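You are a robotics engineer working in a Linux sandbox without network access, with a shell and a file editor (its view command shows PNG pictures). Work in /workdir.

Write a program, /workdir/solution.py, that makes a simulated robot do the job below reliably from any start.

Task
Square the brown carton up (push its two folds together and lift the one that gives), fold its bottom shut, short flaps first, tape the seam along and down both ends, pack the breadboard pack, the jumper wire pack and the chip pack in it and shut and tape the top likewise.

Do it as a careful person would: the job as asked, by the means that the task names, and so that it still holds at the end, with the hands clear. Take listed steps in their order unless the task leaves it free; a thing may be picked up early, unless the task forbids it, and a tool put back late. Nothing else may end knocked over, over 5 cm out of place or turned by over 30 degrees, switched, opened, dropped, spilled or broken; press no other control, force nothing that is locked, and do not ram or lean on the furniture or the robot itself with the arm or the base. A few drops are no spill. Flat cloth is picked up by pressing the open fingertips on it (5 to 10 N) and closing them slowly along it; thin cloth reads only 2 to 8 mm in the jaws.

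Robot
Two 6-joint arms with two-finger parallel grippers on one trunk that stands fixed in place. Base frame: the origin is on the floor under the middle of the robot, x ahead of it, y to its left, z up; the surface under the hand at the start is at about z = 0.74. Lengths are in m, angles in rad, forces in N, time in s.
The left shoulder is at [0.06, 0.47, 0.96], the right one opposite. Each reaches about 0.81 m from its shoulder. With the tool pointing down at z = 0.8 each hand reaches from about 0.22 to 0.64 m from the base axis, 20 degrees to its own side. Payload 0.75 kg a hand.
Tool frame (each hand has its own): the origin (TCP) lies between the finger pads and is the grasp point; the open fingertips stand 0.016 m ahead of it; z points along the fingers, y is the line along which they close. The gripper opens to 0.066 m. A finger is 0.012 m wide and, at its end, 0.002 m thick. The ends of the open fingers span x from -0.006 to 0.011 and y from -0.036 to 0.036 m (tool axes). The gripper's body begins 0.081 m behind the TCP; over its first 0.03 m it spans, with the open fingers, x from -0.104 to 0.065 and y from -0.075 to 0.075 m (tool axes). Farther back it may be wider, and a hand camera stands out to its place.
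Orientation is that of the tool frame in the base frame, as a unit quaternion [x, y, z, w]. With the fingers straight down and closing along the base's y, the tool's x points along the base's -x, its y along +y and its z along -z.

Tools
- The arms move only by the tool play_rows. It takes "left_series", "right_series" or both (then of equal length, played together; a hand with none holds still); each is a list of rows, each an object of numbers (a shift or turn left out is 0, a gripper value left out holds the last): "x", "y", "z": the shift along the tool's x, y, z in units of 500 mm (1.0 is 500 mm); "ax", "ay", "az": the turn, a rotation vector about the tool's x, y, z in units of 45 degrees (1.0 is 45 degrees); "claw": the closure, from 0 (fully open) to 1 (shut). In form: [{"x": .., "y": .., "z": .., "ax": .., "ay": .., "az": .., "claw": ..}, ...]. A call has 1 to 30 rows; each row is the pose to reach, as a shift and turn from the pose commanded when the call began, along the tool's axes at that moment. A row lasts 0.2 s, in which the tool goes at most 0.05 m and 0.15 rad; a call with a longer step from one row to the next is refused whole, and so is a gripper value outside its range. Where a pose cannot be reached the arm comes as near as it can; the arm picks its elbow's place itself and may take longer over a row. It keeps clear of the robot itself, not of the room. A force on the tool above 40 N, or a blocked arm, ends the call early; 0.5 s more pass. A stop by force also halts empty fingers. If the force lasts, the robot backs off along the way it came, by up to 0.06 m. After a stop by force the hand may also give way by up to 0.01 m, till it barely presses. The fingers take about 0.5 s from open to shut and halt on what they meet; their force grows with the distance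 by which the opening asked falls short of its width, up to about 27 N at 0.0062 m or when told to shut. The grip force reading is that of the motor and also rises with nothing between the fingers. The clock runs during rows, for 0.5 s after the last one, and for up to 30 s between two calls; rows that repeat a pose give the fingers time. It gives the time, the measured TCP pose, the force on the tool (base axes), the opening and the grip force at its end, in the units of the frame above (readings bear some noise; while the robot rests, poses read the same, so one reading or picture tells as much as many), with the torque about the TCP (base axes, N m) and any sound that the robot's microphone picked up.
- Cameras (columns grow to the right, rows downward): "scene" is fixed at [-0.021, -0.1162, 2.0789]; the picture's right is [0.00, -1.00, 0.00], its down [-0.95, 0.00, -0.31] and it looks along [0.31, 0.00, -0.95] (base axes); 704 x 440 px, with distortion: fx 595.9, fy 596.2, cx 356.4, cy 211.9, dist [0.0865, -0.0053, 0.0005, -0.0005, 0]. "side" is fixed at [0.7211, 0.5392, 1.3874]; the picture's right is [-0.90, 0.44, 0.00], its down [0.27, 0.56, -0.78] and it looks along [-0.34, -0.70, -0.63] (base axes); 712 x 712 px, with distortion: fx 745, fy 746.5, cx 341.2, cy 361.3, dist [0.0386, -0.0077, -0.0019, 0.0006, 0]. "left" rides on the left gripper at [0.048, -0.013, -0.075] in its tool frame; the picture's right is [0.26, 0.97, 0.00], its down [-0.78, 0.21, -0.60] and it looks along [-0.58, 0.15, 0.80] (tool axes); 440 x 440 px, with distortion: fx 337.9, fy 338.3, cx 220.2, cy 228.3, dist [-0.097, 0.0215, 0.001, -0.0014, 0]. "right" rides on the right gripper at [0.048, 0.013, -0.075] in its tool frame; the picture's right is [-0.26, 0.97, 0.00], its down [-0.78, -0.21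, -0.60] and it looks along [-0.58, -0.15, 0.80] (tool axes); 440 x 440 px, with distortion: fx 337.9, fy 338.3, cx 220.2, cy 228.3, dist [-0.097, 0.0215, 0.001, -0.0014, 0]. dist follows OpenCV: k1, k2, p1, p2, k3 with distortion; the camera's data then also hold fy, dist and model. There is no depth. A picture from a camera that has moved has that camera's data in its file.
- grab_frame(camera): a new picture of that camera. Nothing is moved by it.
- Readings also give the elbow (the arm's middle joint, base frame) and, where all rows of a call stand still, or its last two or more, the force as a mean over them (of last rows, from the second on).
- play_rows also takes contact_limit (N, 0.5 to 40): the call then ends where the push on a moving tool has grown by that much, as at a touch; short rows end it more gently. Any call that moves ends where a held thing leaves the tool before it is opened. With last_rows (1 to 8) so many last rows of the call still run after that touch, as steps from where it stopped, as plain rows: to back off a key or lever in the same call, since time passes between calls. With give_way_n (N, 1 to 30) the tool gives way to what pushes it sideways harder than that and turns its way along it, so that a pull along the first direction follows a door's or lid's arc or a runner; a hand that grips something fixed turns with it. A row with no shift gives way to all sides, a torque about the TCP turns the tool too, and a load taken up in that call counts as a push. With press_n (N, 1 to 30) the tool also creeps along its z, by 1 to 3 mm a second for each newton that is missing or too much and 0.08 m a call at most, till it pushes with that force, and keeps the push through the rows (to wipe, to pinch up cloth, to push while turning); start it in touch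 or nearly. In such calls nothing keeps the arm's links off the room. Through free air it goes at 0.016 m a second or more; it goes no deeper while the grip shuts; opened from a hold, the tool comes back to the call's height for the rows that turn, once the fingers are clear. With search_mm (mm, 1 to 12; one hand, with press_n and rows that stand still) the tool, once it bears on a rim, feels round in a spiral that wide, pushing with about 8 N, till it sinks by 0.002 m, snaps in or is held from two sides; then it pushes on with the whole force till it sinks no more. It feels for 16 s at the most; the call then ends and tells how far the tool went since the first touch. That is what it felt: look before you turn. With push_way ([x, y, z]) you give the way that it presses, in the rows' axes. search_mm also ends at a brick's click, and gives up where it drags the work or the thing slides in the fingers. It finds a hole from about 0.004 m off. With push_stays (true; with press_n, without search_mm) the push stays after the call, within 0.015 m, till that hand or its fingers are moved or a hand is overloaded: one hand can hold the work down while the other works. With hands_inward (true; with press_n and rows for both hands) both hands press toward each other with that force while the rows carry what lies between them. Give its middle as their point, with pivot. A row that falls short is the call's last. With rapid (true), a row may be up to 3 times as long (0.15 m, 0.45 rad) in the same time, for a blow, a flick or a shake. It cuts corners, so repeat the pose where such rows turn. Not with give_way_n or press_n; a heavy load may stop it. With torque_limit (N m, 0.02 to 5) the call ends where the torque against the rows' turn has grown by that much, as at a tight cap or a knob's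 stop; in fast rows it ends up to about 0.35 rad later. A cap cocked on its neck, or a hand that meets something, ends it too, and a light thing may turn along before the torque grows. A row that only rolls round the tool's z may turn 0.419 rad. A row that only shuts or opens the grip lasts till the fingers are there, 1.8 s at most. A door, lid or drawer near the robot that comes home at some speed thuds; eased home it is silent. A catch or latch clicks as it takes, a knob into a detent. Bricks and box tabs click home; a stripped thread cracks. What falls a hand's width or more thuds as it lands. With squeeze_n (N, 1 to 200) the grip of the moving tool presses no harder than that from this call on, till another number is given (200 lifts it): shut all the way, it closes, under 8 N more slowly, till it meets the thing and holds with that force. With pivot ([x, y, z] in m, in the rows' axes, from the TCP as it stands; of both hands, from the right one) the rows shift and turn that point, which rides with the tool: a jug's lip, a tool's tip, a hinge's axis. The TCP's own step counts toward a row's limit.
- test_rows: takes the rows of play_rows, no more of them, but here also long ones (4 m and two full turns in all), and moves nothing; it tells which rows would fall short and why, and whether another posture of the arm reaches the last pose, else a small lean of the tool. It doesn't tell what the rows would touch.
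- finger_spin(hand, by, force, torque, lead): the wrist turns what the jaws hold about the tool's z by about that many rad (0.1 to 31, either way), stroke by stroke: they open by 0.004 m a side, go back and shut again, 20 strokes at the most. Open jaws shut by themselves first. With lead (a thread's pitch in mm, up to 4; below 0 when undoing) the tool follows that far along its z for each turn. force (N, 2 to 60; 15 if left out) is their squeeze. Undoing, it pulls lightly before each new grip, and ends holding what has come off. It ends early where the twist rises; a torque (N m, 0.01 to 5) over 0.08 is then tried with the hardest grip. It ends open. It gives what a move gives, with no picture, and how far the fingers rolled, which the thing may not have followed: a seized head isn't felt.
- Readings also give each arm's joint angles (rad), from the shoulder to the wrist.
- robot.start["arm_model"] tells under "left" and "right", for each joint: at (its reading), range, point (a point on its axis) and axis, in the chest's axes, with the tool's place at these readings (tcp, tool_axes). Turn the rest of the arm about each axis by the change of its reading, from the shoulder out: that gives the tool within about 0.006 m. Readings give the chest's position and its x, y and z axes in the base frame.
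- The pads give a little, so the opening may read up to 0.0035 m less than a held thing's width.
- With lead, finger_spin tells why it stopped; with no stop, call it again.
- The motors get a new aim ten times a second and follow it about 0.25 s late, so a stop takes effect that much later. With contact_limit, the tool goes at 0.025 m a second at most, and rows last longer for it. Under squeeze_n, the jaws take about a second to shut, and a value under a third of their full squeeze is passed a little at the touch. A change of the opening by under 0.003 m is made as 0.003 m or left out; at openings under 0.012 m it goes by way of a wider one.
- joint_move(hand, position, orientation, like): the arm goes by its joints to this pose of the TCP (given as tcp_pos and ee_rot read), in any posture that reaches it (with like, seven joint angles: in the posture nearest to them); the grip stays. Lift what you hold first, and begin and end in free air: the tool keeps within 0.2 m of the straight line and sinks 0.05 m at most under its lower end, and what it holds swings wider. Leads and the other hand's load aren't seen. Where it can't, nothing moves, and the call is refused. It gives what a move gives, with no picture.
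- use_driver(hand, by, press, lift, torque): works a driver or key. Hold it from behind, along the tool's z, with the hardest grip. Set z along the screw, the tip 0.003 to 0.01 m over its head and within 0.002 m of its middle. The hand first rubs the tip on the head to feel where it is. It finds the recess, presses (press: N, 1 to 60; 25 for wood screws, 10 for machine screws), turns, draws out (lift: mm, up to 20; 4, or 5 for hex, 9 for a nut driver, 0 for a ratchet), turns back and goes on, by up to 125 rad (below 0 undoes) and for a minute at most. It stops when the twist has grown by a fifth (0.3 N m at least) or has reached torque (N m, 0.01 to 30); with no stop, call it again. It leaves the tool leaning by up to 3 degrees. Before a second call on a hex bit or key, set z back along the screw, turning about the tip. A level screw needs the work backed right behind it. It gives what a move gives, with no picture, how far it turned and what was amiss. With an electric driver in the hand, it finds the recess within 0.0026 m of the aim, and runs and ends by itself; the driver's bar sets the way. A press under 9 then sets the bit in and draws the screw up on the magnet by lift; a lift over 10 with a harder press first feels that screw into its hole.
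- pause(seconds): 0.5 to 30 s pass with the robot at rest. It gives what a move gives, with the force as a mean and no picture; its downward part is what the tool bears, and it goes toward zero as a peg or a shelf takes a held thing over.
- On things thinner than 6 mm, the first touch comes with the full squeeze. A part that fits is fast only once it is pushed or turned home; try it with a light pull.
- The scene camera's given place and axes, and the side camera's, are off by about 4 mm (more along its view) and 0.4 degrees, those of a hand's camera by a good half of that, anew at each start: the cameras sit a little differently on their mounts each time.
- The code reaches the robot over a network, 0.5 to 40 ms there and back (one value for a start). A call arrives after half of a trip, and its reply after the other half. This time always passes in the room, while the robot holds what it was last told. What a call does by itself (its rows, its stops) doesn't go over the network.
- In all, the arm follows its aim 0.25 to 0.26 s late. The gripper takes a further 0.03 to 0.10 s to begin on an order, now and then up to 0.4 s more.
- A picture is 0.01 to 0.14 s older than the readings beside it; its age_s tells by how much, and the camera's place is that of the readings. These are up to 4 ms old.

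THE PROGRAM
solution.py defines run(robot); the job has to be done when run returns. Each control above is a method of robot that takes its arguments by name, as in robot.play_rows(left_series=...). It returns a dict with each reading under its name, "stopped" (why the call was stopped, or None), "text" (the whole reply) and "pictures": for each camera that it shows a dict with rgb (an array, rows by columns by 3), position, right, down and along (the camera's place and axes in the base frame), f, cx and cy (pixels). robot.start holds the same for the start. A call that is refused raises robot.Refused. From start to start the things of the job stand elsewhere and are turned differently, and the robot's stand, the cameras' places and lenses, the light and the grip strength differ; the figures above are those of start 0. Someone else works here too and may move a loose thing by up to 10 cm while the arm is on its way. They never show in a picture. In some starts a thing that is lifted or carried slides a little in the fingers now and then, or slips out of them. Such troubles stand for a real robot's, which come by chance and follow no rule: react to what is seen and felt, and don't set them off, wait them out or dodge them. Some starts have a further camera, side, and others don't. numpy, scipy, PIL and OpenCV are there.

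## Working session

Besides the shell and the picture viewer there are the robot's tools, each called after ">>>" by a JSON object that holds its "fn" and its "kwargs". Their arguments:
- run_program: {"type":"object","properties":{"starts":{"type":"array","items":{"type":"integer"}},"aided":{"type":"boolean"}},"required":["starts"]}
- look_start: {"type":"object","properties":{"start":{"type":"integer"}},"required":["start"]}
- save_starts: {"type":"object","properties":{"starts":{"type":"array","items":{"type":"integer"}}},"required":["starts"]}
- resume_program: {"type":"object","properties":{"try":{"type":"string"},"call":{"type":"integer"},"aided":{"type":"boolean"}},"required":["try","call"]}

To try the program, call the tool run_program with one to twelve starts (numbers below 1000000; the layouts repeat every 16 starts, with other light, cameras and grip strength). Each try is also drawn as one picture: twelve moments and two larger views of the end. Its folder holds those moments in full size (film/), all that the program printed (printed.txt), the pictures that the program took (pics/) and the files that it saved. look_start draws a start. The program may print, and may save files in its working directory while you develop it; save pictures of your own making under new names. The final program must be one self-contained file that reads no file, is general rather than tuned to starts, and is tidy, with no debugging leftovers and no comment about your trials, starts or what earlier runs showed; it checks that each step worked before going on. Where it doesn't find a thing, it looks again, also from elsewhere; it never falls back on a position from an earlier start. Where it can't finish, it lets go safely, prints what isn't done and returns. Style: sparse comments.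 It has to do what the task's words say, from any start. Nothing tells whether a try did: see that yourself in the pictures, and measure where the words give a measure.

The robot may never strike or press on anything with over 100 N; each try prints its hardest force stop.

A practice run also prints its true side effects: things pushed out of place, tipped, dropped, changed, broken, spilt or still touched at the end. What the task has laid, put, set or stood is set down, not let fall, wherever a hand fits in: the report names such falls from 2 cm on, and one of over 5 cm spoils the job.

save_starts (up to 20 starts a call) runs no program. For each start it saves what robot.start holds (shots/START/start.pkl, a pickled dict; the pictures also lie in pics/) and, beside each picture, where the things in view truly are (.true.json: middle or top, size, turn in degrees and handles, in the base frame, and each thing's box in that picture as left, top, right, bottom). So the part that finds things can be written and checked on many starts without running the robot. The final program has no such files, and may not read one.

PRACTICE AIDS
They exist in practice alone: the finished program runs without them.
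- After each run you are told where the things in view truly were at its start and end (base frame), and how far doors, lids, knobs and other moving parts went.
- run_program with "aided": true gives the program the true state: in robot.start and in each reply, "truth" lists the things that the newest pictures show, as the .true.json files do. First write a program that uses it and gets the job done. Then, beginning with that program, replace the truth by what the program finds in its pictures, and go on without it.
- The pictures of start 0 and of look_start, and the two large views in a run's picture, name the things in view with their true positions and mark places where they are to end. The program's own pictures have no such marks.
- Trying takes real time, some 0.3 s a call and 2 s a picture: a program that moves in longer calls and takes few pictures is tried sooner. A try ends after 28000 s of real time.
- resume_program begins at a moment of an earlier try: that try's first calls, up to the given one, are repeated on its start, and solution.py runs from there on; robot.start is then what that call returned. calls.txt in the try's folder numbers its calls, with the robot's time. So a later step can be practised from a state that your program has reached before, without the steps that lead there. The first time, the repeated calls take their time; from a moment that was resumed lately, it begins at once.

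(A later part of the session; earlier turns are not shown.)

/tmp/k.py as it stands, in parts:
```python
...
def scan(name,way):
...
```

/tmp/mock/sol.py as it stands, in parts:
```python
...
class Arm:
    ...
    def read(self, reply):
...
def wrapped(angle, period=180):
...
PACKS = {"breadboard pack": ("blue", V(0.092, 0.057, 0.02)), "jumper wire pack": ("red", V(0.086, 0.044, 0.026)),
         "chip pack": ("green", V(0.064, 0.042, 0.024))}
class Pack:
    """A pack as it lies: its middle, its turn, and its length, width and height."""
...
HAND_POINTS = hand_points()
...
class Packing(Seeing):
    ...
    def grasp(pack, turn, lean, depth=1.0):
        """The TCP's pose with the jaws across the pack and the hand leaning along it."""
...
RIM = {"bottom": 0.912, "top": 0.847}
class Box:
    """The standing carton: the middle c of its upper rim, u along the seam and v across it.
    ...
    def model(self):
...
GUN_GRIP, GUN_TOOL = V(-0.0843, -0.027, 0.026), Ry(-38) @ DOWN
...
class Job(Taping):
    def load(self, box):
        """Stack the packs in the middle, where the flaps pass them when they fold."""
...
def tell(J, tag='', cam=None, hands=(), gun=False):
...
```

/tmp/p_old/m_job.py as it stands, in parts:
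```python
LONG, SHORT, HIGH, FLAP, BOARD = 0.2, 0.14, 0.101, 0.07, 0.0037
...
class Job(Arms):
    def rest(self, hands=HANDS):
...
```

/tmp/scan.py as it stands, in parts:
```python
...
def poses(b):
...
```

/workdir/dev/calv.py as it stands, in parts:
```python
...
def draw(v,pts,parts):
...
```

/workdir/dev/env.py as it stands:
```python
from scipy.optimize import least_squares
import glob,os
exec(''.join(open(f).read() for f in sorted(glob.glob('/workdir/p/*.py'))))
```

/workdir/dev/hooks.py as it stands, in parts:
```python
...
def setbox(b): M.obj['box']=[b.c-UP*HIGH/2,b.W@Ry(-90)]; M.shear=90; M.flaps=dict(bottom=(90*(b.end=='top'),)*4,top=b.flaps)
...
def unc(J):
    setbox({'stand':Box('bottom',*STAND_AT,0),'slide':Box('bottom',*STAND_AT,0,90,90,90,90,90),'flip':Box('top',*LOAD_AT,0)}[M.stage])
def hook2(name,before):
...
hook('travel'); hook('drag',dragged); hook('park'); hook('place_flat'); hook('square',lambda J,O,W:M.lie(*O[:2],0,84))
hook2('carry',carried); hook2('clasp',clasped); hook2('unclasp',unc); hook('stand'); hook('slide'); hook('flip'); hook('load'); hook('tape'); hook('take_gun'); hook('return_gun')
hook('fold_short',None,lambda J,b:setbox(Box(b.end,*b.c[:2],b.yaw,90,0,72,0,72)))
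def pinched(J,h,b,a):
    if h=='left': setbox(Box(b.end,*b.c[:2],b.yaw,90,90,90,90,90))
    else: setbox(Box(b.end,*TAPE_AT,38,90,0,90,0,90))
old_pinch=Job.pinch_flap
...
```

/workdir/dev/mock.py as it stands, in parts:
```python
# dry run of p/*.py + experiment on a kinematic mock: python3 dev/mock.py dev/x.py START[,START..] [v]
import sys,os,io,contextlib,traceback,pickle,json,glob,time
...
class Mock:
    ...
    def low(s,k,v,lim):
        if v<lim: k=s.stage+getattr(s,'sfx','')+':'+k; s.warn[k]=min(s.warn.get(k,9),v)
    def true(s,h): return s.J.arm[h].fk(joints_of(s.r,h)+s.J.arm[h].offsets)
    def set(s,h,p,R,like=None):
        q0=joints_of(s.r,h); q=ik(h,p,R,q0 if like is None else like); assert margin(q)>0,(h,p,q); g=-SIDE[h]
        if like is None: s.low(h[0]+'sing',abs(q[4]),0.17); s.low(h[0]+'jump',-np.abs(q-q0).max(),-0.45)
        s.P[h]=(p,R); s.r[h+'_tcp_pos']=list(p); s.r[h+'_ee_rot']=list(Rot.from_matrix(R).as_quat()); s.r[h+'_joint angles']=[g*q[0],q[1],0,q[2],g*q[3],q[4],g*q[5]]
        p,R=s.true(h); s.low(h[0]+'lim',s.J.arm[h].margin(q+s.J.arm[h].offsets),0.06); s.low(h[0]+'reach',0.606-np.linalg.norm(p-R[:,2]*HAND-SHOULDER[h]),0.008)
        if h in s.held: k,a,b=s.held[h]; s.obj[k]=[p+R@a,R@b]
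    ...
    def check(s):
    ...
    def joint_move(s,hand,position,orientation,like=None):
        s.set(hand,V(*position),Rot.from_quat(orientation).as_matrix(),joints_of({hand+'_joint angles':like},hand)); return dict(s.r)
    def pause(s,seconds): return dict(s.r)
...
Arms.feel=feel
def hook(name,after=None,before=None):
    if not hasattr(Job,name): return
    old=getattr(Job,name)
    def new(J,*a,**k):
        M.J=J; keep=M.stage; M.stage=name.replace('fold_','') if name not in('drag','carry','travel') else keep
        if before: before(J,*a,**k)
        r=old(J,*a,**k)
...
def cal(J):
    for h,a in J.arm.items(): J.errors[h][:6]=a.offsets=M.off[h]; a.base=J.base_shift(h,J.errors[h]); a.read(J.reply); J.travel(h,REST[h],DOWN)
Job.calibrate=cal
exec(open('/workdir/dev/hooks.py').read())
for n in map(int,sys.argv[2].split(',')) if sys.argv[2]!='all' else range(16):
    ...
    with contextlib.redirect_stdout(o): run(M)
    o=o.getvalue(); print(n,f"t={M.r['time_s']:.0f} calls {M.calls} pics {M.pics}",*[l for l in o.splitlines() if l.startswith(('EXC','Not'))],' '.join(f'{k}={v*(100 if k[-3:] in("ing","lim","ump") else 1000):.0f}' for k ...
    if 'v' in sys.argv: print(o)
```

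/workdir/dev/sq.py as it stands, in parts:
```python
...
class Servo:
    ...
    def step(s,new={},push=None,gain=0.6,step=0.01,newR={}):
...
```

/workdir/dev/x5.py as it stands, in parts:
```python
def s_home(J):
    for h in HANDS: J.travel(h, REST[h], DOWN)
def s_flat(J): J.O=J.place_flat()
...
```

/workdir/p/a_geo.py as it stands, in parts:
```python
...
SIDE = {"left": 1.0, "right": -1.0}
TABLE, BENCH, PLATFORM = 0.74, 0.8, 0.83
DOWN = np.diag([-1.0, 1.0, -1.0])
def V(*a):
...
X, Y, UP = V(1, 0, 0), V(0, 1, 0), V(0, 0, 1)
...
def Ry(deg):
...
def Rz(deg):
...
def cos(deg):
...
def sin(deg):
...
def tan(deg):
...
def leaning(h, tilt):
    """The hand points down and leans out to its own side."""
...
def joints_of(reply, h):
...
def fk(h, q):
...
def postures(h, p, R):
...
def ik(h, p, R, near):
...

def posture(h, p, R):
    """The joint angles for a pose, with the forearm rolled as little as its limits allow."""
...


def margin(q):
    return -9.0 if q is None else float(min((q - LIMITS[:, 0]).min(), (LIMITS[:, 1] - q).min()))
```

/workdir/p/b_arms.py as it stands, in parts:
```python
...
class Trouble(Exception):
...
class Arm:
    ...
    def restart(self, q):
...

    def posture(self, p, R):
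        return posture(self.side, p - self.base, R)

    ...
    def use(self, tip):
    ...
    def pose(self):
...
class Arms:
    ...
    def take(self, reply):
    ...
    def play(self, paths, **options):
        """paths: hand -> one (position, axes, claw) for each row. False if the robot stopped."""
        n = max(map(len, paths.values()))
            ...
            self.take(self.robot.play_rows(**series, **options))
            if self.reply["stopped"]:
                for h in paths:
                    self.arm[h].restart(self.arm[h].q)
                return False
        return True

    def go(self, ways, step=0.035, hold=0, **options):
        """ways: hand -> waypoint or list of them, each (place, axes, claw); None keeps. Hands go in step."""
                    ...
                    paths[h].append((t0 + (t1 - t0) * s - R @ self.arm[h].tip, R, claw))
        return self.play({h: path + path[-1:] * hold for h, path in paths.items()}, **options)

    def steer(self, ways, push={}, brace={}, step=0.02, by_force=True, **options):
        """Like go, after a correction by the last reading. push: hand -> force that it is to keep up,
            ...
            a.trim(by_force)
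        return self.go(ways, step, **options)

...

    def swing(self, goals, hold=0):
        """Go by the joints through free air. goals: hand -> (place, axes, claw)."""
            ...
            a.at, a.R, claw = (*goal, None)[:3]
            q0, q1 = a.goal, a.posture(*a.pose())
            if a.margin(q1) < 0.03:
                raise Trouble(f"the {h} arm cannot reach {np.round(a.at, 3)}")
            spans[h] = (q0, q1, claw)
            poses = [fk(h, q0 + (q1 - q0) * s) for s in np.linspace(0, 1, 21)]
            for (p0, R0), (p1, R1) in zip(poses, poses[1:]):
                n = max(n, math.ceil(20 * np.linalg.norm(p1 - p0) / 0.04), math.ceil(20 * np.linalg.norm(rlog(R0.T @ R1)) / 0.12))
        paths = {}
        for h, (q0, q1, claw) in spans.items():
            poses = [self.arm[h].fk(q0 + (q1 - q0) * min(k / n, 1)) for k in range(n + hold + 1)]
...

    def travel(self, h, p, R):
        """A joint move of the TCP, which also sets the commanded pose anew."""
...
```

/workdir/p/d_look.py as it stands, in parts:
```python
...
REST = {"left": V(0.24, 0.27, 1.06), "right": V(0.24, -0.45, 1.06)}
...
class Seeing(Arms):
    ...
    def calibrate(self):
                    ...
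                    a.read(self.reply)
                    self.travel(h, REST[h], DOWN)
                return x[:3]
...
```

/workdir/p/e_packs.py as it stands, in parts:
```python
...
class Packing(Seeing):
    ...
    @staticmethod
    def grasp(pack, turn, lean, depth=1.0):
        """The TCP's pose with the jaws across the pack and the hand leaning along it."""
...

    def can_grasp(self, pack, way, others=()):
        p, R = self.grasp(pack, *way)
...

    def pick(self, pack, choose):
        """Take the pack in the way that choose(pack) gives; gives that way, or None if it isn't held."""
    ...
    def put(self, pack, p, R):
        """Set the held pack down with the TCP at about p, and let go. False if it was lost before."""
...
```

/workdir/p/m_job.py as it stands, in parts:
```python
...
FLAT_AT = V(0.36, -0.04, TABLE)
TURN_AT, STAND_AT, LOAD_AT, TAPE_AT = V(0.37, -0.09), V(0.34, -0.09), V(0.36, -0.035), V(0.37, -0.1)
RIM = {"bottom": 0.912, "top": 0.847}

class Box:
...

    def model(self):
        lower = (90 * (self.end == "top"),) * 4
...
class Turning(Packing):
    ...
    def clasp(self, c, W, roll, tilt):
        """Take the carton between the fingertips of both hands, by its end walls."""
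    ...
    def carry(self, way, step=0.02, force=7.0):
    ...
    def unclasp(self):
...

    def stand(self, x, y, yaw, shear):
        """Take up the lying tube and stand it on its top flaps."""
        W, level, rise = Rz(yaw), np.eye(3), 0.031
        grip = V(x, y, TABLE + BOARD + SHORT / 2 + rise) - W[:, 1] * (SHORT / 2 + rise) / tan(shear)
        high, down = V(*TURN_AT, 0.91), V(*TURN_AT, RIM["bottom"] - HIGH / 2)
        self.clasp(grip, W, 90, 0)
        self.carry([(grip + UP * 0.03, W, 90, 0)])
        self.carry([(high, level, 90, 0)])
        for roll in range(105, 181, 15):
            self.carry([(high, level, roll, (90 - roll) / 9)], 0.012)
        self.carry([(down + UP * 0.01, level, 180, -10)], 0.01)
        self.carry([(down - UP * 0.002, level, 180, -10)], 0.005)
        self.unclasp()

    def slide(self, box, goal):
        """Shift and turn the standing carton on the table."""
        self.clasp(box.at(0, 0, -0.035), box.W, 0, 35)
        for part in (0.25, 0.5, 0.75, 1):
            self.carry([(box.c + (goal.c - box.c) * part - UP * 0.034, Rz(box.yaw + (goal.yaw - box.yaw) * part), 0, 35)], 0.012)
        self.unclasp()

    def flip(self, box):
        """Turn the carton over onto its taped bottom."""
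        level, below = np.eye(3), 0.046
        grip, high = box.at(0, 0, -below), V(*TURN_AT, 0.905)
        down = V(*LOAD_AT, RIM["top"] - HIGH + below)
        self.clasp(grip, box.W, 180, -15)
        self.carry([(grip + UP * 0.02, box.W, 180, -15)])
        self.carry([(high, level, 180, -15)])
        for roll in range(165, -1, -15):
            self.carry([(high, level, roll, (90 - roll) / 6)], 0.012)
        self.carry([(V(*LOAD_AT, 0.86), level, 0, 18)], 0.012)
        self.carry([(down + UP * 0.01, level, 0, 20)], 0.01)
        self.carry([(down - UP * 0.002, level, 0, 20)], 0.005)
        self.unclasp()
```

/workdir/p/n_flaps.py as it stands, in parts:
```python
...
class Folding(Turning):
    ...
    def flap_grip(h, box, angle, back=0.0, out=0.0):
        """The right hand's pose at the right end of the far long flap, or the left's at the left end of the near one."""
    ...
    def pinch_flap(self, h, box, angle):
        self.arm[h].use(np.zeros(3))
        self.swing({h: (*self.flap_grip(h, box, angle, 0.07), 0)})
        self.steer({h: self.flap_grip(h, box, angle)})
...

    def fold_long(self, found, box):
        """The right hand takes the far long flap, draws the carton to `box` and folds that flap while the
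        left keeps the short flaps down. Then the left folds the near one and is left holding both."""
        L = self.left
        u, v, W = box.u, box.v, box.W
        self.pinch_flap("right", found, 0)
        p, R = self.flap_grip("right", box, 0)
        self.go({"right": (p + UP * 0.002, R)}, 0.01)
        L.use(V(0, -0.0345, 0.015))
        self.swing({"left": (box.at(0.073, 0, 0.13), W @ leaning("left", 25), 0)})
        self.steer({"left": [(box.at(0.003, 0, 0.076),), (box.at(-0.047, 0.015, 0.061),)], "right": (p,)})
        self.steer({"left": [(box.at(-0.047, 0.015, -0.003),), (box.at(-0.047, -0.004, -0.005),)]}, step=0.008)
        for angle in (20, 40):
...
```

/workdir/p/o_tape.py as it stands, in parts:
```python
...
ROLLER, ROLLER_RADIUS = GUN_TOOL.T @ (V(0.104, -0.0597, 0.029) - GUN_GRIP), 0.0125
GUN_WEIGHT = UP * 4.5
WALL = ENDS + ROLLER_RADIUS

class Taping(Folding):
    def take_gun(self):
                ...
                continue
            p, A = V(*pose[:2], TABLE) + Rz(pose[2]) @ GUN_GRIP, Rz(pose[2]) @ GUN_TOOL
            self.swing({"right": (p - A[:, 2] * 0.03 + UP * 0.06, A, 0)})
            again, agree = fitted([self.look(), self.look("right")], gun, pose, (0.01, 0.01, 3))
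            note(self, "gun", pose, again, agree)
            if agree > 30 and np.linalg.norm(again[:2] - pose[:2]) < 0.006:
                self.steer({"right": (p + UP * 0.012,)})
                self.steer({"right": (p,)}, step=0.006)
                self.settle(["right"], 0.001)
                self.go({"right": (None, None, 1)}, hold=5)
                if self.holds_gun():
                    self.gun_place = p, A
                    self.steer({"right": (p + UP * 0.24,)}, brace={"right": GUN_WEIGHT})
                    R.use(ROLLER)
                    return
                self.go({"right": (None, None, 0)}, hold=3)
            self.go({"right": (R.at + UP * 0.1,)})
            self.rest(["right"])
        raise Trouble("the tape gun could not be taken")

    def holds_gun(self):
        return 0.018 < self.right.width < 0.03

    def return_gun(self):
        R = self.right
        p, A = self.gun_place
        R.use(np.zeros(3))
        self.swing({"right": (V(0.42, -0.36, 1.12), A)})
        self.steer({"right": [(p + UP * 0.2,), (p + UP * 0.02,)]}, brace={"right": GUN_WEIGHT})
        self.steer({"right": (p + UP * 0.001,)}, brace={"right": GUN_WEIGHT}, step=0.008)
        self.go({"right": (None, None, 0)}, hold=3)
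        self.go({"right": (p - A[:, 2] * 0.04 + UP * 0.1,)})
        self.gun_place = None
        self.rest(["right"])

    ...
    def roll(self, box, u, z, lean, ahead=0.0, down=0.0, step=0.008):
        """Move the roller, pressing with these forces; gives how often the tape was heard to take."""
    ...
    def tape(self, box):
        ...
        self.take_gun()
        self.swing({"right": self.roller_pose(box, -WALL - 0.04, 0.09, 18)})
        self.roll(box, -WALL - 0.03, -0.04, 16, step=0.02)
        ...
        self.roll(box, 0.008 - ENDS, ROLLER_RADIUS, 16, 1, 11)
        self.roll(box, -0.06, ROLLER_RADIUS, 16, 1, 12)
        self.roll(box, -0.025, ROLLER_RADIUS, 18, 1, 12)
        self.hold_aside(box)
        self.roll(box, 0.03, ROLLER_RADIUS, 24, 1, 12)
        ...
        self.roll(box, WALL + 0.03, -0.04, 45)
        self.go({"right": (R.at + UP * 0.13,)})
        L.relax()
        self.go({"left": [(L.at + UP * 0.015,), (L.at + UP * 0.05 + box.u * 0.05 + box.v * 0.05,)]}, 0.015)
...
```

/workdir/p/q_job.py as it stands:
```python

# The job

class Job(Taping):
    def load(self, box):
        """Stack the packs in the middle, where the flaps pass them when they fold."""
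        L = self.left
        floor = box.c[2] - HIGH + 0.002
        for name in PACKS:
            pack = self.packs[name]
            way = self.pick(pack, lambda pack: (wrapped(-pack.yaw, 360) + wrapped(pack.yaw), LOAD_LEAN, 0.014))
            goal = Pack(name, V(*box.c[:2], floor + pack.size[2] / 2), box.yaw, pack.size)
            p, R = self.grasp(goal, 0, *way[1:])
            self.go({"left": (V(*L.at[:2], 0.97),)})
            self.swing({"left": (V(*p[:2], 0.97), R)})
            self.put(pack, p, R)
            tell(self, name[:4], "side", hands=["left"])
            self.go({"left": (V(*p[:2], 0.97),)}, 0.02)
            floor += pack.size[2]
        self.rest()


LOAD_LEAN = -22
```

```bash
cd /workdir && cat > /tmp/b.py <<'E'
__name__='x'
exec(open('/tmp/scan.py').read())
for end in RIM:
  P=poses(Box(end,0.34,-0.1,37))
  for k in P:
    if k in ('far70b','sh_hi','e5','st2','e3'): continue
    h,at,R,tip=P[k]; q=postures(h,at-R@tip,R)
    print(end[0],k,' '.join(f'{x:.2f}' for x in q[0]),'|',' '.join(f'{x:.2f}' for x in q[1][3:]))
E
python3 /tmp/b.py
```

```text
b far0 0.41 0.73 1.12 1.00 1.63 1.22 | -2.14 -1.63 -1.93
b far70 0.33 0.52 1.91 1.59 1.32 -0.54 | -1.55 -1.32 2.60
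b sh_lo -1.11 0.82 0.86 0.09 1.04 -1.79 | -3.05 -1.04 1.35
b near0 -1.51 0.23 2.10 2.17 0.71 -2.47 | -0.98 -0.71 0.67
b near72 -1.18 0.51 2.04 3.13 0.90 1.88 | -0.01 -0.90 -1.26
b near42 -1.30 0.19 2.30 2.85 0.75 2.57 | -0.29 -0.75 -0.58
b hold1 -1.18 0.47 1.52 0.39 0.47 -0.55 | -2.75 -0.47 2.60
b hold1hi -1.22 0.39 1.32 0.29 0.73 -0.44 | -2.85 -0.73 2.70
b hold2 -0.80 0.62 1.16 -0.81 1.20 1.50 | 2.34 -1.20 -1.64
b st 0.77 -0.18 2.03 -0.63 0.46 -2.71 | 2.51 -0.46 0.43
b st3 0.91 -0.19 1.83 -0.60 0.71 -2.72 | 2.55 -0.71 0.42
b mid 1.17 -0.07 1.75 -0.82 0.87 -2.43 | 2.32 -0.87 0.72
b e1 1.57 0.45 1.14 -1.04 1.38 -2.41 | 2.10 -1.38 0.73
b e2 1.65 0.73 0.80 -1.16 1.56 -2.60 | 1.98 -1.56 0.54
b e4 1.66 0.78 0.83 -1.12 1.51 -2.46 | 2.02 -1.51 0.68
t far0 0.41 0.81 1.18 1.00 1.55 1.09 | -2.14 -1.55 -2.05
t far70 0.33 0.69 1.89 1.63 1.33 -0.70 | -1.51 -1.33 2.44
t sh_lo -1.11 0.88 0.96 0.10 0.87 -1.81 | -3.04 -0.87 1.33
t near0 -1.51 0.40 2.13 2.33 0.83 -2.69 | -0.81 -0.83 0.45
t near72 -1.18 0.70 2.01 3.13 1.06 1.88 | -0.01 -1.06 -1.26
t near42 -1.30 0.40 2.31 2.90 0.96 2.49 | -0.24 -0.96 -0.65
t hold1 -1.18 0.57 1.58 0.58 0.32 -0.75 | -2.56 -0.32 2.39
t hold1hi -1.22 0.45 1.46 0.38 0.55 -0.55 | -2.76 -0.55 2.59
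t hold2 -0.80 0.69 1.26 -0.86 1.09 1.63 | 2.28 -1.09 -1.51
t st 0.77 -0.09 2.17 -1.06 0.31 -2.25 | 2.08 -0.31 0.89
t st3 0.91 -0.15 2.01 -0.79 0.54 -2.48 | 2.35 -0.54 0.66
t mid 1.17 -0.03 1.92 -0.98 0.73 -2.19 | 2.16 -0.73 0.95
t e1 1.57 0.48 1.31 -1.09 1.28 -2.23 | 2.06 -1.28 0.91
t e2 1.65 0.76 0.98 -1.17 1.48 -2.41 | 1.97 -1.48 0.73
t e4 1.66 0.82 0.97 -1.14 1.43 -2.29 | 2.00 -1.43 0.85
```

```bash
cd /workdir && python3 - <<'E'
def sub(f,*prs):
    s=open(f).read()
    for a,b in zip(prs[::2],prs[1::2]):
        assert a in s,(f,a); s=s.replace(a,b)
    open(f,'w').write(s)
open('dev/sub.py','w').write('''def sub(f,*prs):
    f='/workdir/'+f; s=open(f).read()
    for a,b in zip(prs[::2],prs[1::2]):
        assert a in s,(f,a); s=s.replace(a,b)
    open(f,'w').write(s)
def cut(f,a,b,new):
    f='/workdir/'+f; s=open(f).read(); i=s.index(a); j=s.index(b,i+1) if b else len(s)
    open(f,'w').write(s[:i]+new+s[j:])
''')
exec(open('dev/sub.py').read())
cut('p/a_geo.py','def posture(h','def margin','''def posture(h, p, R, bend=1):
    """The joint angles for a pose, with the wrist bent to the given side."""
    return next((q for q in postures(h, p, R) if q[4] * bend > 0), None)


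''')
sub('p/b_arms.py','''    def posture(self, p, R):
        return posture(self.side, p - self.base, R)''','''    def posture(self, p, R, bend=1):
        return posture(self.side, p - self.base, R, bend)''',
'def swing(self, goals, hold=0):','def swing(self, goals, hold=0, bend=1):',
'''            q0, q1 = a.goal, a.posture(*a.pose())
''','''            q1 = a.posture(*a.pose(), bend)
''','''            spans[h] = (q0, q1, claw)
''','''            if a.goal[4] * bend < 0.2:
                self.travel(h, q1)
            q0 = a.goal
            spans[h] = (q0, q1, claw)
''','''            if self.reply["stopped"]:
                for h in paths:
                    self.arm[h].restart(self.arm[h].q)
                return False
        return True
''','''            if self.reply["stopped"]:
                for h in paths:
                    self.arm[h].restart(self.arm[h].q)
                raise Trouble(f"a move was stopped: {self.reply['stopped']}")
''',' False if the robot stopped.','','        return self.play(','        self.play(','        return self.go(','        self.go(')
cut('p/b_arms.py','    def travel(',None,'''    def travel(self, h, q):
        """A joint move, which also sets the commanded pose anew."""
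        a, s = self.arm[h], -SIDE[h]
        told = q - a.offsets
        p, R = fk(h, told)
        like = V(s * told[0], told[1], 0, told[2], s * told[3], told[4], s * told[5])
        self.take(self.robot.joint_move(hand=h, position=p.tolist(), orientation=Rot.from_matrix(R).as_quat().tolist(),
                                        like=like.tolist()))
        a.restart(q)
''')
sub('p/d_look.py','self.travel(h, REST[h], DOWN)','self.travel(h, a.posture(REST[h], DOWN))')
sub('dev/mock.py','J.travel(h,REST[h],DOWN)','J.travel(h,a.posture(REST[h],DOWN))','''        s.set(hand,V(*position),Rot.from_quat(orientation).as_matrix(),joints_of({hand+'_joint angles':like},hand)); return dict(s.r)''',
'''        q0,q1=joints_of(s.r,hand),joints_of({hand+'_joint angles':like},hand); s.calls+=1
        for t in np.linspace(0.05,1,20):
            q=q0+(q1-q0)*t; s.set(hand,*fk(hand,q),q)
            if 'fast' not in sys.argv: s.check()
        return dict(s.r)''')
sub('dev/x5.py','J.travel(h, REST[h], DOWN)','J.travel(h, posture(h,REST[h], DOWN))','*TAPE_AT,38','*TAPE_AT')
sub('dev/hooks.py','*TAPE_AT,38','*TAPE_AT')
sub('p/m_job.py','V(0.37, -0.1)\n','V(0.34, -0.1, 37)\n')
sub('p/n_flaps.py','self.flap_grip(h, box, angle, 0.07), 0)})','self.flap_grip(h, box, angle, 0.07), 0)}, bend=-SIDE[h])',
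'(box.at(0.073, 0, 0.13), W @ leaning("left", 25), 0)','(box.at(0.073, 0, 0.13), W @ leaning("left", 32), 0)',
'[(box.at(-0.047, 0.015, -0.003),),','[(box.at(-0.047, 0.015, -0.003), W @ leaning("left", 25)),')
sub('p/o_tape.py','''        self.go({"right": (R.at + UP * 0.13,)})
''','''        self.roll(box, WALL + 0.03, 0.07, 15, step=0.03)
''')
E
python3 dev/mock.py dev/x5.py 6,11 2>&1 | cut -c1-1200
```

```text
6 t=245 calls 178 pics 22 EXC Trouble('the right arm cannot reach [ 0.434 -0.225  1.005]') [('s_tape', 1408), ('new', 107), ('tape', 1262), ('swing', 342)] call 200 park:lplatform=-6 park:lchip=-0 long:lbox=1 long:rbox=-1
11 t=222 calls 165 pics 21 EXC Trouble('the right arm cannot reach [ 0.308 -0.458  0.814]') [('s_tape', 1408), ('new', 107), ('tape', 1261), ('new', 107), ('take_gun', 1199), ('steer', 306), ('go', 297), ('play', 253), ('order', 204)] call 186 park:lplatform=6 square:rgun=-0 stand:rgun=-20 long:lbox=1 long:rbox=-1 take_gun:rsing=13
```

```bash
cd /workdir && cat > /tmp/b.py <<'E'
exec(open('/workdir/dev/env.py').read())
for x,y,yaw in [(.40,-.42,-1),(.40,-.42,15),(.40,-.5,0),(.43,-.45,10),(.46,-.47,2),(.55,-.4,35),(.55,-.52,0)]:
  for off in (V(0,0,0),V(-.018,0,.084),V(0,0,.24)):
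    p=V(x,y,TABLE)+Rz(yaw)@(GUN_GRIP+off); q=postures('right',p,Rz(yaw)@GUN_TOOL)
    print(x,y,yaw,off[2],' '.join(f'{x:.2f}' for x in q[0]))
E
python3 /tmp/b.py; python3 - <<'E'
import json,glob
for n in range(16):
    T={}
    for f in glob.glob(f'/workdir/shots/{n}/pics/*.true.json'): T.update({t['name']:t for t in json.load(open(f))['things']})
    g=T.get('red tape gun'); print(n,g and (g['centre'][:2],g['yaw']),end='; ')
E
```

```text
0.4 -0.42 -1 0.0 0.20 0.34 2.87 -2.94 0.73 -3.12
0.4 -0.42 -1 0.084 0.23 -0.33 2.92 -2.14 0.18 2.34
0.4 -0.42 -1 0.24 0.20 -0.75 2.51 -0.20 0.74 0.32
0.4 -0.42 15 0.0 -0.20 0.34 2.83 2.69 0.68 3.13
0.4 -0.42 15 0.084 -0.26 -0.26 2.87 1.75 0.32 -2.18
0.4 -0.42 15 0.24 -0.20 -0.68 2.48 0.40 0.78 -0.67
0.4 -0.5 0 0.0 -0.41 0.34 2.84 2.75 0.70 3.12
0.4 -0.5 0 0.084 -0.46 -0.28 2.88 1.81 0.29 -2.19
0.4 -0.5 0 0.24 -0.41 -0.71 2.49 0.36 0.77 -0.59
0.43 -0.45 10 0.0 -0.25 0.34 2.74 2.68 0.60 -3.10
0.43 -0.45 10 0.084 -0.29 -0.18 2.78 1.83 0.29 -2.22
0.43 -0.45 10 0.24 -0.25 -0.58 2.42 0.39 0.72 -0.64
0.46 -0.47 2 0.0 -0.17 0.35 2.67 2.89 0.54 -3.09
0.46 -0.47 2 0.084 -0.20 -0.12 2.72 2.23 0.18 -2.42
0.46 -0.47 2 0.24 -0.17 -0.50 2.37 0.22 0.63 -0.34
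0.55 -0.4 35 0.0 -0.21 0.53 2.13 1.58 0.47 -2.28
0.55 -0.4 35 0.084 -0.25 0.26 2.17 1.15 0.54 -1.83
0.55 -0.4 35 0.24 -0.21 -0.00 1.90 0.63 0.86 -1.15
0.55 -0.52 0 0.0 -0.27 0.45 2.32 2.60 0.32 -2.84
0.55 -0.52 0 0.084 -0.28 0.13 2.38 1.64 0.17 -1.86
0.55 -0.52 0 0.24 -0.27 -0.16 2.08 0.29 0.60 -0.46
0 ([0.428, -0.483], 2.0); 1 ([0.521, -0.517], 12.0); 2 ([0.414, -0.511], 10.0); 3 None; 4 ([0.414, -0.461], 10.0); 5 ([0.494, -0.435], 28.0); 6 ([0.502, -0.425], 23.0); 7 ([0.499, -0.485], 15.0); 8 None; 9 ([0.434, -0.502], 10.0); 10 ([0.468, -0.469], 9.0); 11 ([0.362, -0.434], 8.0); 12 ([0.493, -0.441], 13.0); 13 ([0.424, -0.537], 16.0); 14 ([0.441, -0.464], -1.0); 15 ([0.44, -0.52], 25.0); 
```

```bash
cd /workdir && python3 - <<'E'
exec(open('dev/sub.py').read())
sub('p/b_arms.py','''            if a.goal[4] * bend < 0.2:
                self.travel(h, q1)
''','')
cut('p/b_arms.py','''        paths = {}
        for h, (q0, q1, claw) in spans.items():''','    def travel(','''        paths = {h: [] for h in goals}
        for h, (q0, q1, claw) in spans.items():
            lowest = min(fk(h, q0)[0][2], fk(h, q1)[0][2])
            for k in range(1, n + hold + 1):
                q = q0 + (q1 - q0) * min(k / n, 1)
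                p, R = fk(h, q)
                raised = ik(h, V(*p[:2], max(p[2], lowest)), R, q)
                paths[h].append((*self.arm[h].fk(q if raised is None else np.r_[raised[:3], q[3:]]), claw))
        self.play(paths)

''')
sub('p/b_arms.py','''                raise Trouble(f"a move was stopped: {self.reply['stopped']}")
''','''                raise Trouble(f"a move was stopped: {self.reply['stopped']}")
        for h in paths:
            a = self.arm[h]
            if np.abs(a.q - a.goal).max() > 1:
                a.restart(a.q)
                raise Trouble(f"the {h} arm did not follow")
''')
sub('p/o_tape.py','''            self.swing({"right": (p - A[:, 2] * 0.03 + UP * 0.06, A, 0)})
''','''            over = lambda height: (p + UP * height, A @ Ry(-280 * height))
            self.swing({"right": (*over(0.075), 0)}, bend=-1)
''','''                self.steer({"right": (p + UP * 0.012,)})
                self.steer({"right": (p,)}, step=0.006)
''','''                self.steer({"right": over(0.012)})
                self.steer({"right": over(0)}, step=0.006)
''','''                    self.steer({"right": (p + UP * 0.24,)}, brace={"right": GUN_WEIGHT})
''','''                    self.steer({"right": over(0.085)}, brace={"right": GUN_WEIGHT})
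                    self.swing({"right": (GUN_HIGH, A)})
''','''            self.go({"right": (R.at + UP * 0.1,)})
''','''            self.go({"right": over(0.085)})
''','''        self.swing({"right": (V(0.42, -0.36, 1.12), A)})
        self.steer({"right": [(p + UP * 0.2,), (p + UP * 0.02,)]}, brace={"right": GUN_WEIGHT})
        self.steer({"right": (p + UP * 0.001,)}, brace={"right": GUN_WEIGHT}, step=0.008)
''','''        self.swing({"right": (GUN_HIGH, A)})
        self.swing({"right": self.over_gun(0.085)}, bend=-1)
        self.steer({"right": self.over_gun(0.02)}, brace={"right": GUN_WEIGHT})
        self.steer({"right": self.over_gun(0.001)}, brace={"right": GUN_WEIGHT}, step=0.008)
''','''        self.go({"right": (p - A[:, 2] * 0.04 + UP * 0.1,)})
        self.gun_place = None
''','''        self.go({"right": self.over_gun(0.085)})
''','''            p, A = V(*pose[:2], TABLE) + Rz(pose[2]) @ GUN_GRIP, Rz(pose[2]) @ GUN_TOOL
            over = lambda height: (p + UP * height, A @ Ry(-280 * height))
''','''            self.gun_place = V(*pose[:2], TABLE) + Rz(pose[2]) @ GUN_GRIP, Rz(pose[2]) @ GUN_TOOL
''','''                    self.gun_place = p, A
''','','over(','self.over_gun(','self.swing({"right": (GUN_HIGH, A)})','self.swing({"right": GUN_HIGH})',
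'''        p, A = self.gun_place
        R.use(np.zeros(3))''','''        self.right.use(np.zeros(3))''','''    def return_gun(self):
        R = self.right
''','''    def return_gun(self):
''','''    def holds_gun''','''    def over_gun(self, height):
        """The hand pitches up as it rises, which keeps the wrist from going straight."""
        p, R = self.gun_place
        return p + UP * height, R @ Ry(-280 * height)

    def holds_gun''','GUN_WEIGHT = UP * 4.5\n','GUN_WEIGHT, GUN_HIGH = UP * 4.5, (V(0.38, -0.42, 1.06), Rz(20) @ GUN_TOOL)\n',
'-WALL - 0.04, 0.09, 18)','-WALL - 0.04, 0.07, 25)')
cut('p/m_job.py','    def stand(','    def slide(','''    def stand(self, x, y, yaw, shear):
        """Take up the lying tube and stand it on its top flaps."""
        W, level, aside = Rz(yaw), np.eye(3), 0.028
        grip = V(x, y, TABLE + BOARD) + W @ V(-aside, -(SHORT / 2 + aside) / tan(shear), SHORT / 2 + aside)
        high, down = V(*TURN_AT, 0.935), V(*TURN_AT, RIM["bottom"] - HIGH / 2 + aside)
        self.clasp(grip, W, 90, 0)
        self.carry([(grip + UP * 0.03, W, 90, 0)])
        self.carry([(high, level, 90, 0)])
        for roll in range(105, 181, 15):
            self.carry([(high, level, roll, (90 - roll) / 7.5)], 0.012)
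        self.carry([(down + UP * 0.01, level, 180, -12)], 0.01)
        self.carry([(down - UP * 0.002, level, 180, -12)], 0.005)
        self.unclasp()

''')
cut('p/m_job.py','    def flip(',None,'''    def flip(self, box):
        """Turn the carton over onto its taped bottom."""
        level, below = np.eye(3), 0.034
        grip, high = box.at(0, 0, -below), V(*TURN_AT, 0.915)
        down = V(*LOAD_AT, RIM["top"] - HIGH + below)
        self.clasp(grip, box.W, 180, -15)
        self.carry([(grip + UP * 0.02, box.W, 180, -15)])
        self.carry([(high, level, 180, -15)])
        for roll in range(165, -1, -15):
            self.carry([(high, level, roll, (90 - roll) / 6)], 0.012)
        self.carry([(V(*LOAD_AT, 0.84), level, 0, 18)], 0.012)
        self.carry([(down + UP * 0.01, level, 0, 24)], 0.01)
        self.carry([(down - UP * 0.002, level, 0, 25)], 0.005)
        self.unclasp()
''')
sub('dev/mock.py',"s.low(h[0]+'sing',abs(q[4]),0.17);","s.low(h[0]+'sing',abs(q[4])+getattr(s,'swing',0),0.17);","def hook(name","""_swing=Arms.swing
def swing(J,*a,**k): M.swing=1; _swing(J,*a,**k); M.swing=0
Arms.swing=swing
def hook(name""")
E
python3 dev/mock.py dev/x5.py 6,11 2>&1 | cut -c1-1200
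```

```text
6 t=333 calls 219 pics 23 EXC Trouble('the left arm cannot reach [0.292 0.008 0.886]') [('s_slide', 1418), ('new', 110), ('slide', 1093), ('new', 15), ('carry', 1065), ('go', 302), ('play', 253), ('order', 204)] call 242 park:lplatform=-6 park:lchip=-0 long:lbox=1 long:rbox=-1 tape:hands=8 slide:lsing=13
11 t=225 calls 162 pics 19 EXC Trouble('the right arm cannot reach [ 0.317 -0.456  0.841]') [('s_tape', 1417), ('new', 110), ('tape', 1270), ('new', 110), ('take_gun', 1201), ('swing', 102), ('swing', 347)] call 181 park:lplatform=6 square:rgun=-0 long:lbox=1 long:rbox=-1
```

```bash
cd /workdir && python3 - <<'E'
exec(open('dev/sub.py').read())
cut('p/o_tape.py','    def over_gun','    def holds_gun','''    def over_gun(self, height):
        """The hand pitches up as far as needed to keep the wrist from going straight."""
        p, R = self.gun_place
        for pitch in np.arange(0, 1 + 400 * height):
            if self.right.posture(p + UP * height, R @ Ry(-pitch))[4] > 0.35:
                break
        return p + UP * height, R @ Ry(-pitch)

''')
sub('p/o_tape.py','over_gun(0.075)','over_gun(0.045)','over_gun(0.085)','over_gun(0.045)','over_gun(0.02)','over_gun(0.015)')
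sub('p/m_job.py','box.W, 0, 35)','box.W, 0, 58)','part), 0, 35)','part), 0, 58)')
sub('dev/hooks.py','!=35','!=58')
sub('dev/mock.py',"s.warn[k]=min(s.warn.get(k,9),v)","s.warn[k]=min(s.warn.get(k,(9,0)),(v,s.J.robot.n+1))",'''1000):.0f}' for k,v in''','''1000):.0f}@{n}' for k,(v,n) in''')
E
python3 dev/mock.py dev/x5.py 6,11 v > /tmp/o.txt; grep -E '^(6|11) t' /tmp/o.txt | cut -c1-1200; grep -E '^~*<-?[0-9]+,' /tmp/o.txt | head -19 | cut -d'>' -f1 | tr '\n' ' '
```

```text
6 t=596 calls 370 pics 39 park:lplatform=-6@41 park:lchip=-0@42 long:lbox=1@166 long:rbox=-1@170 tape:hands=8@212 load:lsing=13@296 load:lbox=-2@292 long2:lbox=1@342 long2:rbox=-1@346 long2:lplatform=-2@352 tape2:hands=11@392
11 t=368 calls 250 pics 25 EXC Trouble('the left arm cannot reach [ 0.36  -0.035  0.97 ]') [('s_load', 1423), ('new', 110), ('load', 1312), ('swing', 102), ('swing', 347)] call 275 park:lplatform=6@30 square:rgun=-0@64 long:lbox=1@156 long:rbox=-1@160 tape:hands=7@202 flip:rlim=4@266
~~~~~~<-146,-40,16@202 ~~<-124,-40,15@203 ~~<-116,-40,15@204 ~~<-115,-10,15@205 ~~<-118,22,16@206 ~~<-96,22,16@207 ~~<-96,12,16@208 ~~<-60,12,16@209 ~~<-25,12,18@210 ~~~~~~~~~~<30,12,24@215 ~~<98,12,36@216 ~~<119,12,50@217 ~~<119,-12,52@218 ~~<116,-12,52@219 ~~<115,-40,52@220 ~~<146,-40,45@221 ~~<146,70,15@222 ~~~~~~<-146,-40,16@378 ~~<-124,-40,15@379 
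```

```bash
cd /workdir && cat > /tmp/b.py <<'E'
exec(open('/workdir/dev/env.py').read())
b=Box('top',0,0,0); parts=b.model()['card']
def clear(P):
    d=[]
    for k in parts:
        ax=np.array([k[4]-k[0],k[2]-k[0],k[1]-k[0]]); n=np.linalg.norm(ax,axis=1); d.append((np.abs((P-k.mean(0))@(ax.T/n))-n/2).max(1).min())
    return d
floor=b.c[2]-HIGH+0.002
for name in list(PACKS)[:2]:
  size=PACKS[name][1]
  for lean in (-10,-16,-22,-28):
    s=''
    for dv in (-0.02,-0.01,0,0.01):
        p,R=Job.grasp(Pack(name,V(dv,0,floor+size[2]/2),0,size),0,lean,0.014)
        d=np.min([clear(p+UP*z+HAND_POINTS@R.T) for z in np.arange(0,0.15,0.005)],0)
        s+=f' | {dv}: far {min(d[0],d[2])*1000:.0f} near {min(d[6],d[8])*1000:.0f} side {min(d[3],d[5])*1000:.0f}'
    print(name[:4],lean,s)
  floor+=size[2]
E
python3 /tmp/b.py
```

```text
brea -10  | -0.02: far 1 near -2 side 25 | -0.01: far 1 near -2 side 25 | 0: far -2 near -2 side 25 | 0.01: far -2 near 1 side 25
brea -16  | -0.02: far 13 near -2 side 25 | -0.01: far 3 near -2 side 25 | 0: far -1 near -2 side 25 | 0.01: far -1 near -2 side 25
brea -22  | -0.02: far 27 near -2 side 25 | -0.01: far 17 near -2 side 25 | 0: far 7 near -1 side 25 | 0.01: far -1 near -2 side 25
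brea -28  | -0.02: far 41 near -2 side 25 | -0.01: far 31 near -2 side 25 | 0: far 21 near -2 side 25 | 0.01: far 11 near -2 side 25
jump -10  | -0.02: far 1 near -2 side 25 | -0.01: far 3 near -2 side 25 | 0: far 2 near -2 side 25 | 0.01: far -1 near 1 side 25
jump -16  | -0.02: far 13 near -2 side 25 | -0.01: far 4 near -2 side 25 | 0: far 4 near -2 side 25 | 0.01: far 1 near -2 side 25
jump -22  | -0.02: far 27 near -2 side 25 | -0.01: far 17 near -2 side 25 | 0: far 12 near -1 side 25 | 0.01: far 9 near -2 side 25
jump -28  | -0.02: far 41 near -2 side 25 | -0.01: far 31 near -2 side 25 | 0: far 21 near -2 side 25 | 0.01: far 18 near -2 side 25
```

```bash
cd /workdir && sed -i "s/b=Box('top',0,0,0)/b=Box('top',0,0,0,90,-50,0,0,0)/; s/for lean in (-10,-16,-22,-28)/for lean in (0,-4,-8,-12)/; s/(-0.02,-0.01,0,0.01)/(0.005,0.015,0.025,0.035)/; s/list(PACKS)\[:2\]/list(PACKS)[:1]/" /tmp/b.py && python3 /tmp/b.py
```

```text
brea 0  | 0.005: far -2 near 10 side 25 | 0.015: far -2 near 20 side 25 | 0.025: far -2 near 30 side 25 | 0.035: far -2 near 40 side 25
brea -4  | 0.005: far -2 near 4 side 25 | 0.015: far -1 near 14 side 25 | 0.025: far -2 near 24 side 25 | 0.035: far -1 near 34 side 25
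brea -8  | 0.005: far 9 near -2 side 25 | 0.015: far 2 near 8 side 25 | 0.025: far -1 near 18 side 25 | 0.035: far -0 near 28 side 25
brea -12  | 0.005: far 19 near -2 side 25 | 0.015: far 12 near 3 side 25 | 0.025: far 6 near 13 side 25 | 0.035: far -0 near 23 side 25
```

```bash
cd /workdir && python3 - <<'E'
exec(open('dev/sub.py').read())
sub('p/m_job.py','TURN_AT, STAND_AT, LOAD_AT, TAPE_AT = V(0.37, -0.09), V(0.34, -0.09), V(0.36, -0.035), V(0.34, -0.1, 37)',
'TURN_AT, LOAD_AT, TAPE_AT = V(0.37, -0.08), V(0.33, 0.03, 0), V(0.35, -0.1, 37)','V(*LOAD_AT,','V(*TURN_AT,',
'box.W, 180, -15)','box.W, 195, -15)','(high, level, 180, -15)','(high, level, 195, -15)','range(165, -1, -15)','range(180, 14, -15)','(90 - roll) / 6','(105 - roll) / 6','level, 0, 18','level, 15, 18','level, 0, 24','level, 15, 24','level, 0, 25','level, 15, 25')
sub('dev/hooks.py',"'stand':Box('bottom',*STAND_AT,0),'slide':Box('bottom',*STAND_AT,0,","'stand':Box('bottom',*TURN_AT-(.028,0),0),'slide':Box('bottom',*TURN_AT,0,","*LOAD_AT,0)","*TURN_AT,0)",
"    else: setbox(Box(b.end,*TAPE_AT,90,0,90,0,90))","    elif M.stage=='load': setbox(Box('top',*LOAD_AT,90,-58,0,0,0))\n    else: setbox(Box(b.end,*TAPE_AT,90,0,90,0,90))",
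"hook('load')","hook('load',lambda J,b:setbox(Box('top',*LOAD_AT)))")
sub('dev/x5.py','*STAND_AT','*TURN_AT')
sub('p/o_tape.py','''        self.roll(box, -0.06, ROLLER_RADIUS, 16, 1, 12)
        self.roll(box, -0.025, ROLLER_RADIUS, 18, 1, 12)
''','''        self.roll(box, -0.04, ROLLER_RADIUS, 16, 1, 12)
''')
sub('p/n_flaps.py','''    def fold_long(self, found, box):''','''    def draw(self, found, box):
        """The right hand takes the far long flap and draws the carton to `box`."""
        self.pinch_flap("right", found, found.flaps[0])
        way = [found.toward(box, part) for part in (0.25, 0.5, 0.75, 1)]
        self.go({"right": [(p + UP * 0.002, R) for p, R in (self.flap_grip("right", step, 0) for step in way)]}, 0.01)
        self.steer({"right": self.flap_grip("right", box, 0)})

    def fold_long(self, found, box):''','''        self.pinch_flap("right", found, 0)
        p, R = self.flap_grip("right", box, 0)
        self.go({"right": (p + UP * 0.002, R)}, 0.01)
''','''        self.draw(found, box)
''',', "right": (p,)})',', "right": ()})','''The right hand takes the far long flap, draws the carton to `box` and folds that flap while the
        left keeps the short flaps down. Then the left folds the near one and is left holding both.''','''The right hand folds the far long flap while the left keeps the short flaps down.
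        Then the left folds the near one and is left holding both.''')
sub('p/m_job.py','''    def model(self):''','''    def toward(self, other, part):
        x, y, _ = self.c + (other.c - self.c) * part
        return Box(self.end, x, y, self.yaw + (other.yaw - self.yaw) * part)

    def model(self):''','''        for part in (0.25, 0.5, 0.75, 1):
            self.carry([(box.c + (goal.c - box.c) * part - UP * 0.034, Rz(box.yaw + (goal.yaw - box.yaw) * part), 0, 58)], 0.012)
''','''        for step in (box.toward(goal, part) for part in (0.25, 0.5, 0.75, 1)):
            self.carry([(step.at(0, 0, -0.034), step.W, 0, 58)], 0.012)
''')
cut('p/e_packs.py','    def grasp(','    def can_grasp','''    def grasp(pack, turn, lean, depth=1.0, ahead=0.0):
        """The TCP's pose with the jaws across the pack and the hand leaning along it."""
        low, W = max(pack.ground + 0.003, pack.ground + pack.size[2] - depth), Rz(pack.yaw + turn)
        return V(*pack.middle[:2], low + 0.016 * cos(lean) + 0.009 * abs(sin(lean))) + W[:, 0] * ahead, W @ Ry(lean) @ DOWN

''')
open('p/q_job.py','w').write('''

# The job

class Job(Taping):
    def load(self, found):
        """The right hand holds the far flap aside while the left stacks the packs in the middle,
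        where the short flaps pass them when they fold."""
        L, box = self.left, Box("top", *LOAD_AT)
        self.draw(found, box)
        for angle in (-20, -40, -58):
            self.steer({"right": self.flap_grip("right", box, angle)}, step=0.012)
        tell(self, "open", "side", hands=["right"])
        floor = box.c[2] - HIGH + 0.002
        for name in PACKS:
            pack = self.packs[name]
            way = self.pick(pack, lambda pack: (wrapped(pack.yaw) - pack.yaw, -11, 0.016, 0.013))
            p, R = self.grasp(Pack(name, V(*box.at(0, 0.009, 0)[:2], floor + pack.size[2] / 2), box.yaw, pack.size), 0, *way[1:])
            self.go({"left": (V(*L.at[:2], 0.96),)})
            self.swing({"left": (V(*p[:2], 0.96), R)})
            self.put(pack, p, R)
            tell(self, name[:4], "side", hands=["left"])
            self.go({"left": (V(*p[:2], 0.96),)}, 0.02)
            floor += pack.size[2]
        self.rest(["left"])
        self.steer({"right": [self.flap_grip("right", box, angle) for angle in (-35, -10, 15)]}, step=0.012)
        self.go({"right": self.flap_grip("right", box, 0)})
        self.go({"right": (None, None, 0)}, hold=3)
        self.go({"right": self.flap_grip("right", box, 0, 0.08)})
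        self.rest()
''')
E
(python3 dev/mock.py dev/x5.py 0,1,2,3,4,5,6,7 > /tmp/o1.txt & python3 dev/mock.py dev/x5.py 8,9,10,11,12,13,14,15 > /tmp/o2.txt; wait); cat /tmp/o1.txt /tmp/o2.txt | sed 's/ long2\?:[lr]box=-\?[0-9]@[0-9]*//g; s/calls.*pics [0-9]*//' | cut -c1-500
```

```text
0 t=193  EXC Trouble('the right arm cannot reach [ 0.332 -0.19   0.965]') [('f', 1432), ('new', 110), ('fold_long', 1161), ('draw', 1153), ('go', 302), ('play', 253), ('order', 204)] call 162 park:lchip=-1@41
1 t=131  EXC Trouble('the right arm cannot reach [ 0.36  -0.009  0.87 ]') [('s_square', 1426), ('new', 110), ('square', 1030), ('steer', 311), ('go', 302), ('play', 253), ('order', 204)] call 117 park:ljump=-51@38
2 t=243  EXC Trouble('the right arm cannot reach [ 0.444 -0.225  0.985]') [('s_tape', 1434), ('new', 110), ('tape', 1283), ('swing', 102), ('swing', 347)] call 190 take_gun:rwall=-10@183
3 t=240  EXC Trouble('the right arm cannot reach [ 0.444 -0.225  0.985]') [('s_tape', 1434), ('new', 110), ('tape', 1283), ('swing', 102), ('swing', 347)] call 190
4 t=172  EXC Trouble('the right arm cannot reach [0.444 0.165 0.998]') [('f', 1432), ('new', 110), ('fold_long', 1161), ('draw', 1151), ('pinch', 25), ('pinch_flap', 1144), ('swing', 102), ('swing', 347)] call 152 park:ljump=-47@50
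5 t=114  EXC Trouble('the right arm cannot reach [ 0.36  -0.009  0.87 ]') [('s_square', 1426), ('new', 110), ('square', 1030), ('steer', 311), ('go', 302), ('play', 253), ('order', 204)] call 107 
6 t=620  park:lplatform=-6@41 park:lchip=-0@42 tape:hands=10@216 long2:lplatform=-1@367 tape2:hands=11@406
7 t=605  park:ljump=-47@50 tape:hands=10@206 long2:lplatform=-1@357 tape2:hands=11@396
8 t=124  EXC Trouble('the right arm cannot reach [ 0.36  -0.009  0.87 ]') [('s_square', 1426), ('new', 110), ('square', 1030), ('steer', 311), ('go', 302), ('play', 253), ('order', 204)] call 117 park:lchip=-0@42
9 t=178  EXC Trouble('the right arm cannot reach [ 0.339 -0.187  0.965]') [('f', 1432), ('new', 110), ('fold_long', 1161), ('draw', 1153), ('go', 302), ('play', 253), ('order', 204)] call 152 
10 t=603  park:lplatform=7@18 tape:hands=10@206 long2:lplatform=-1@357 tape2:hands=11@396
11 t=188  EXC Trouble('the left arm cannot reach [ 0.348 -0.104  0.954]') [('f', 1432), ('new', 110), ('fold_long', 1168), ('go', 302), ('play', 253), ('order', 204)] call 159 park:lplatform=6@30 square:rgun=-0@64
12 t=128  EXC Trouble('the right arm cannot reach [ 0.36  -0.009  0.87 ]') [('s_square', 1426), ('new', 110), ('square', 1030), ('steer', 311), ('go', 302), ('play', 253), ('order', 204)] call 117 park:lbrea=-1@41
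13 t=133  EXC Trouble('the right arm cannot reach [ 0.36  -0.009  0.87 ]') [('s_square', 1426), ('new', 110), ('square', 1030), ('steer', 311), ('go', 302), ('play', 253), ('order', 204)] call 117 park:ljump=-47@38
14 t=236  EXC Trouble('the right arm cannot reach [ 0.444 -0.225  0.985]') [('s_tape', 1434), ('new', 110), ('tape', 1283), ('swing', 102), ('swing', 347)] call 190
15 t=140  EXC Trouble('the right arm cannot reach [ 0.36  -0.009  0.87 ]') [('s_square', 1426), ('new', 110), ('square', 1030), ('steer', 311), ('go', 302), ('play', 253), ('order', 204)] call 119 park:lplatform=8@19 park:lbrea=-1@43
```

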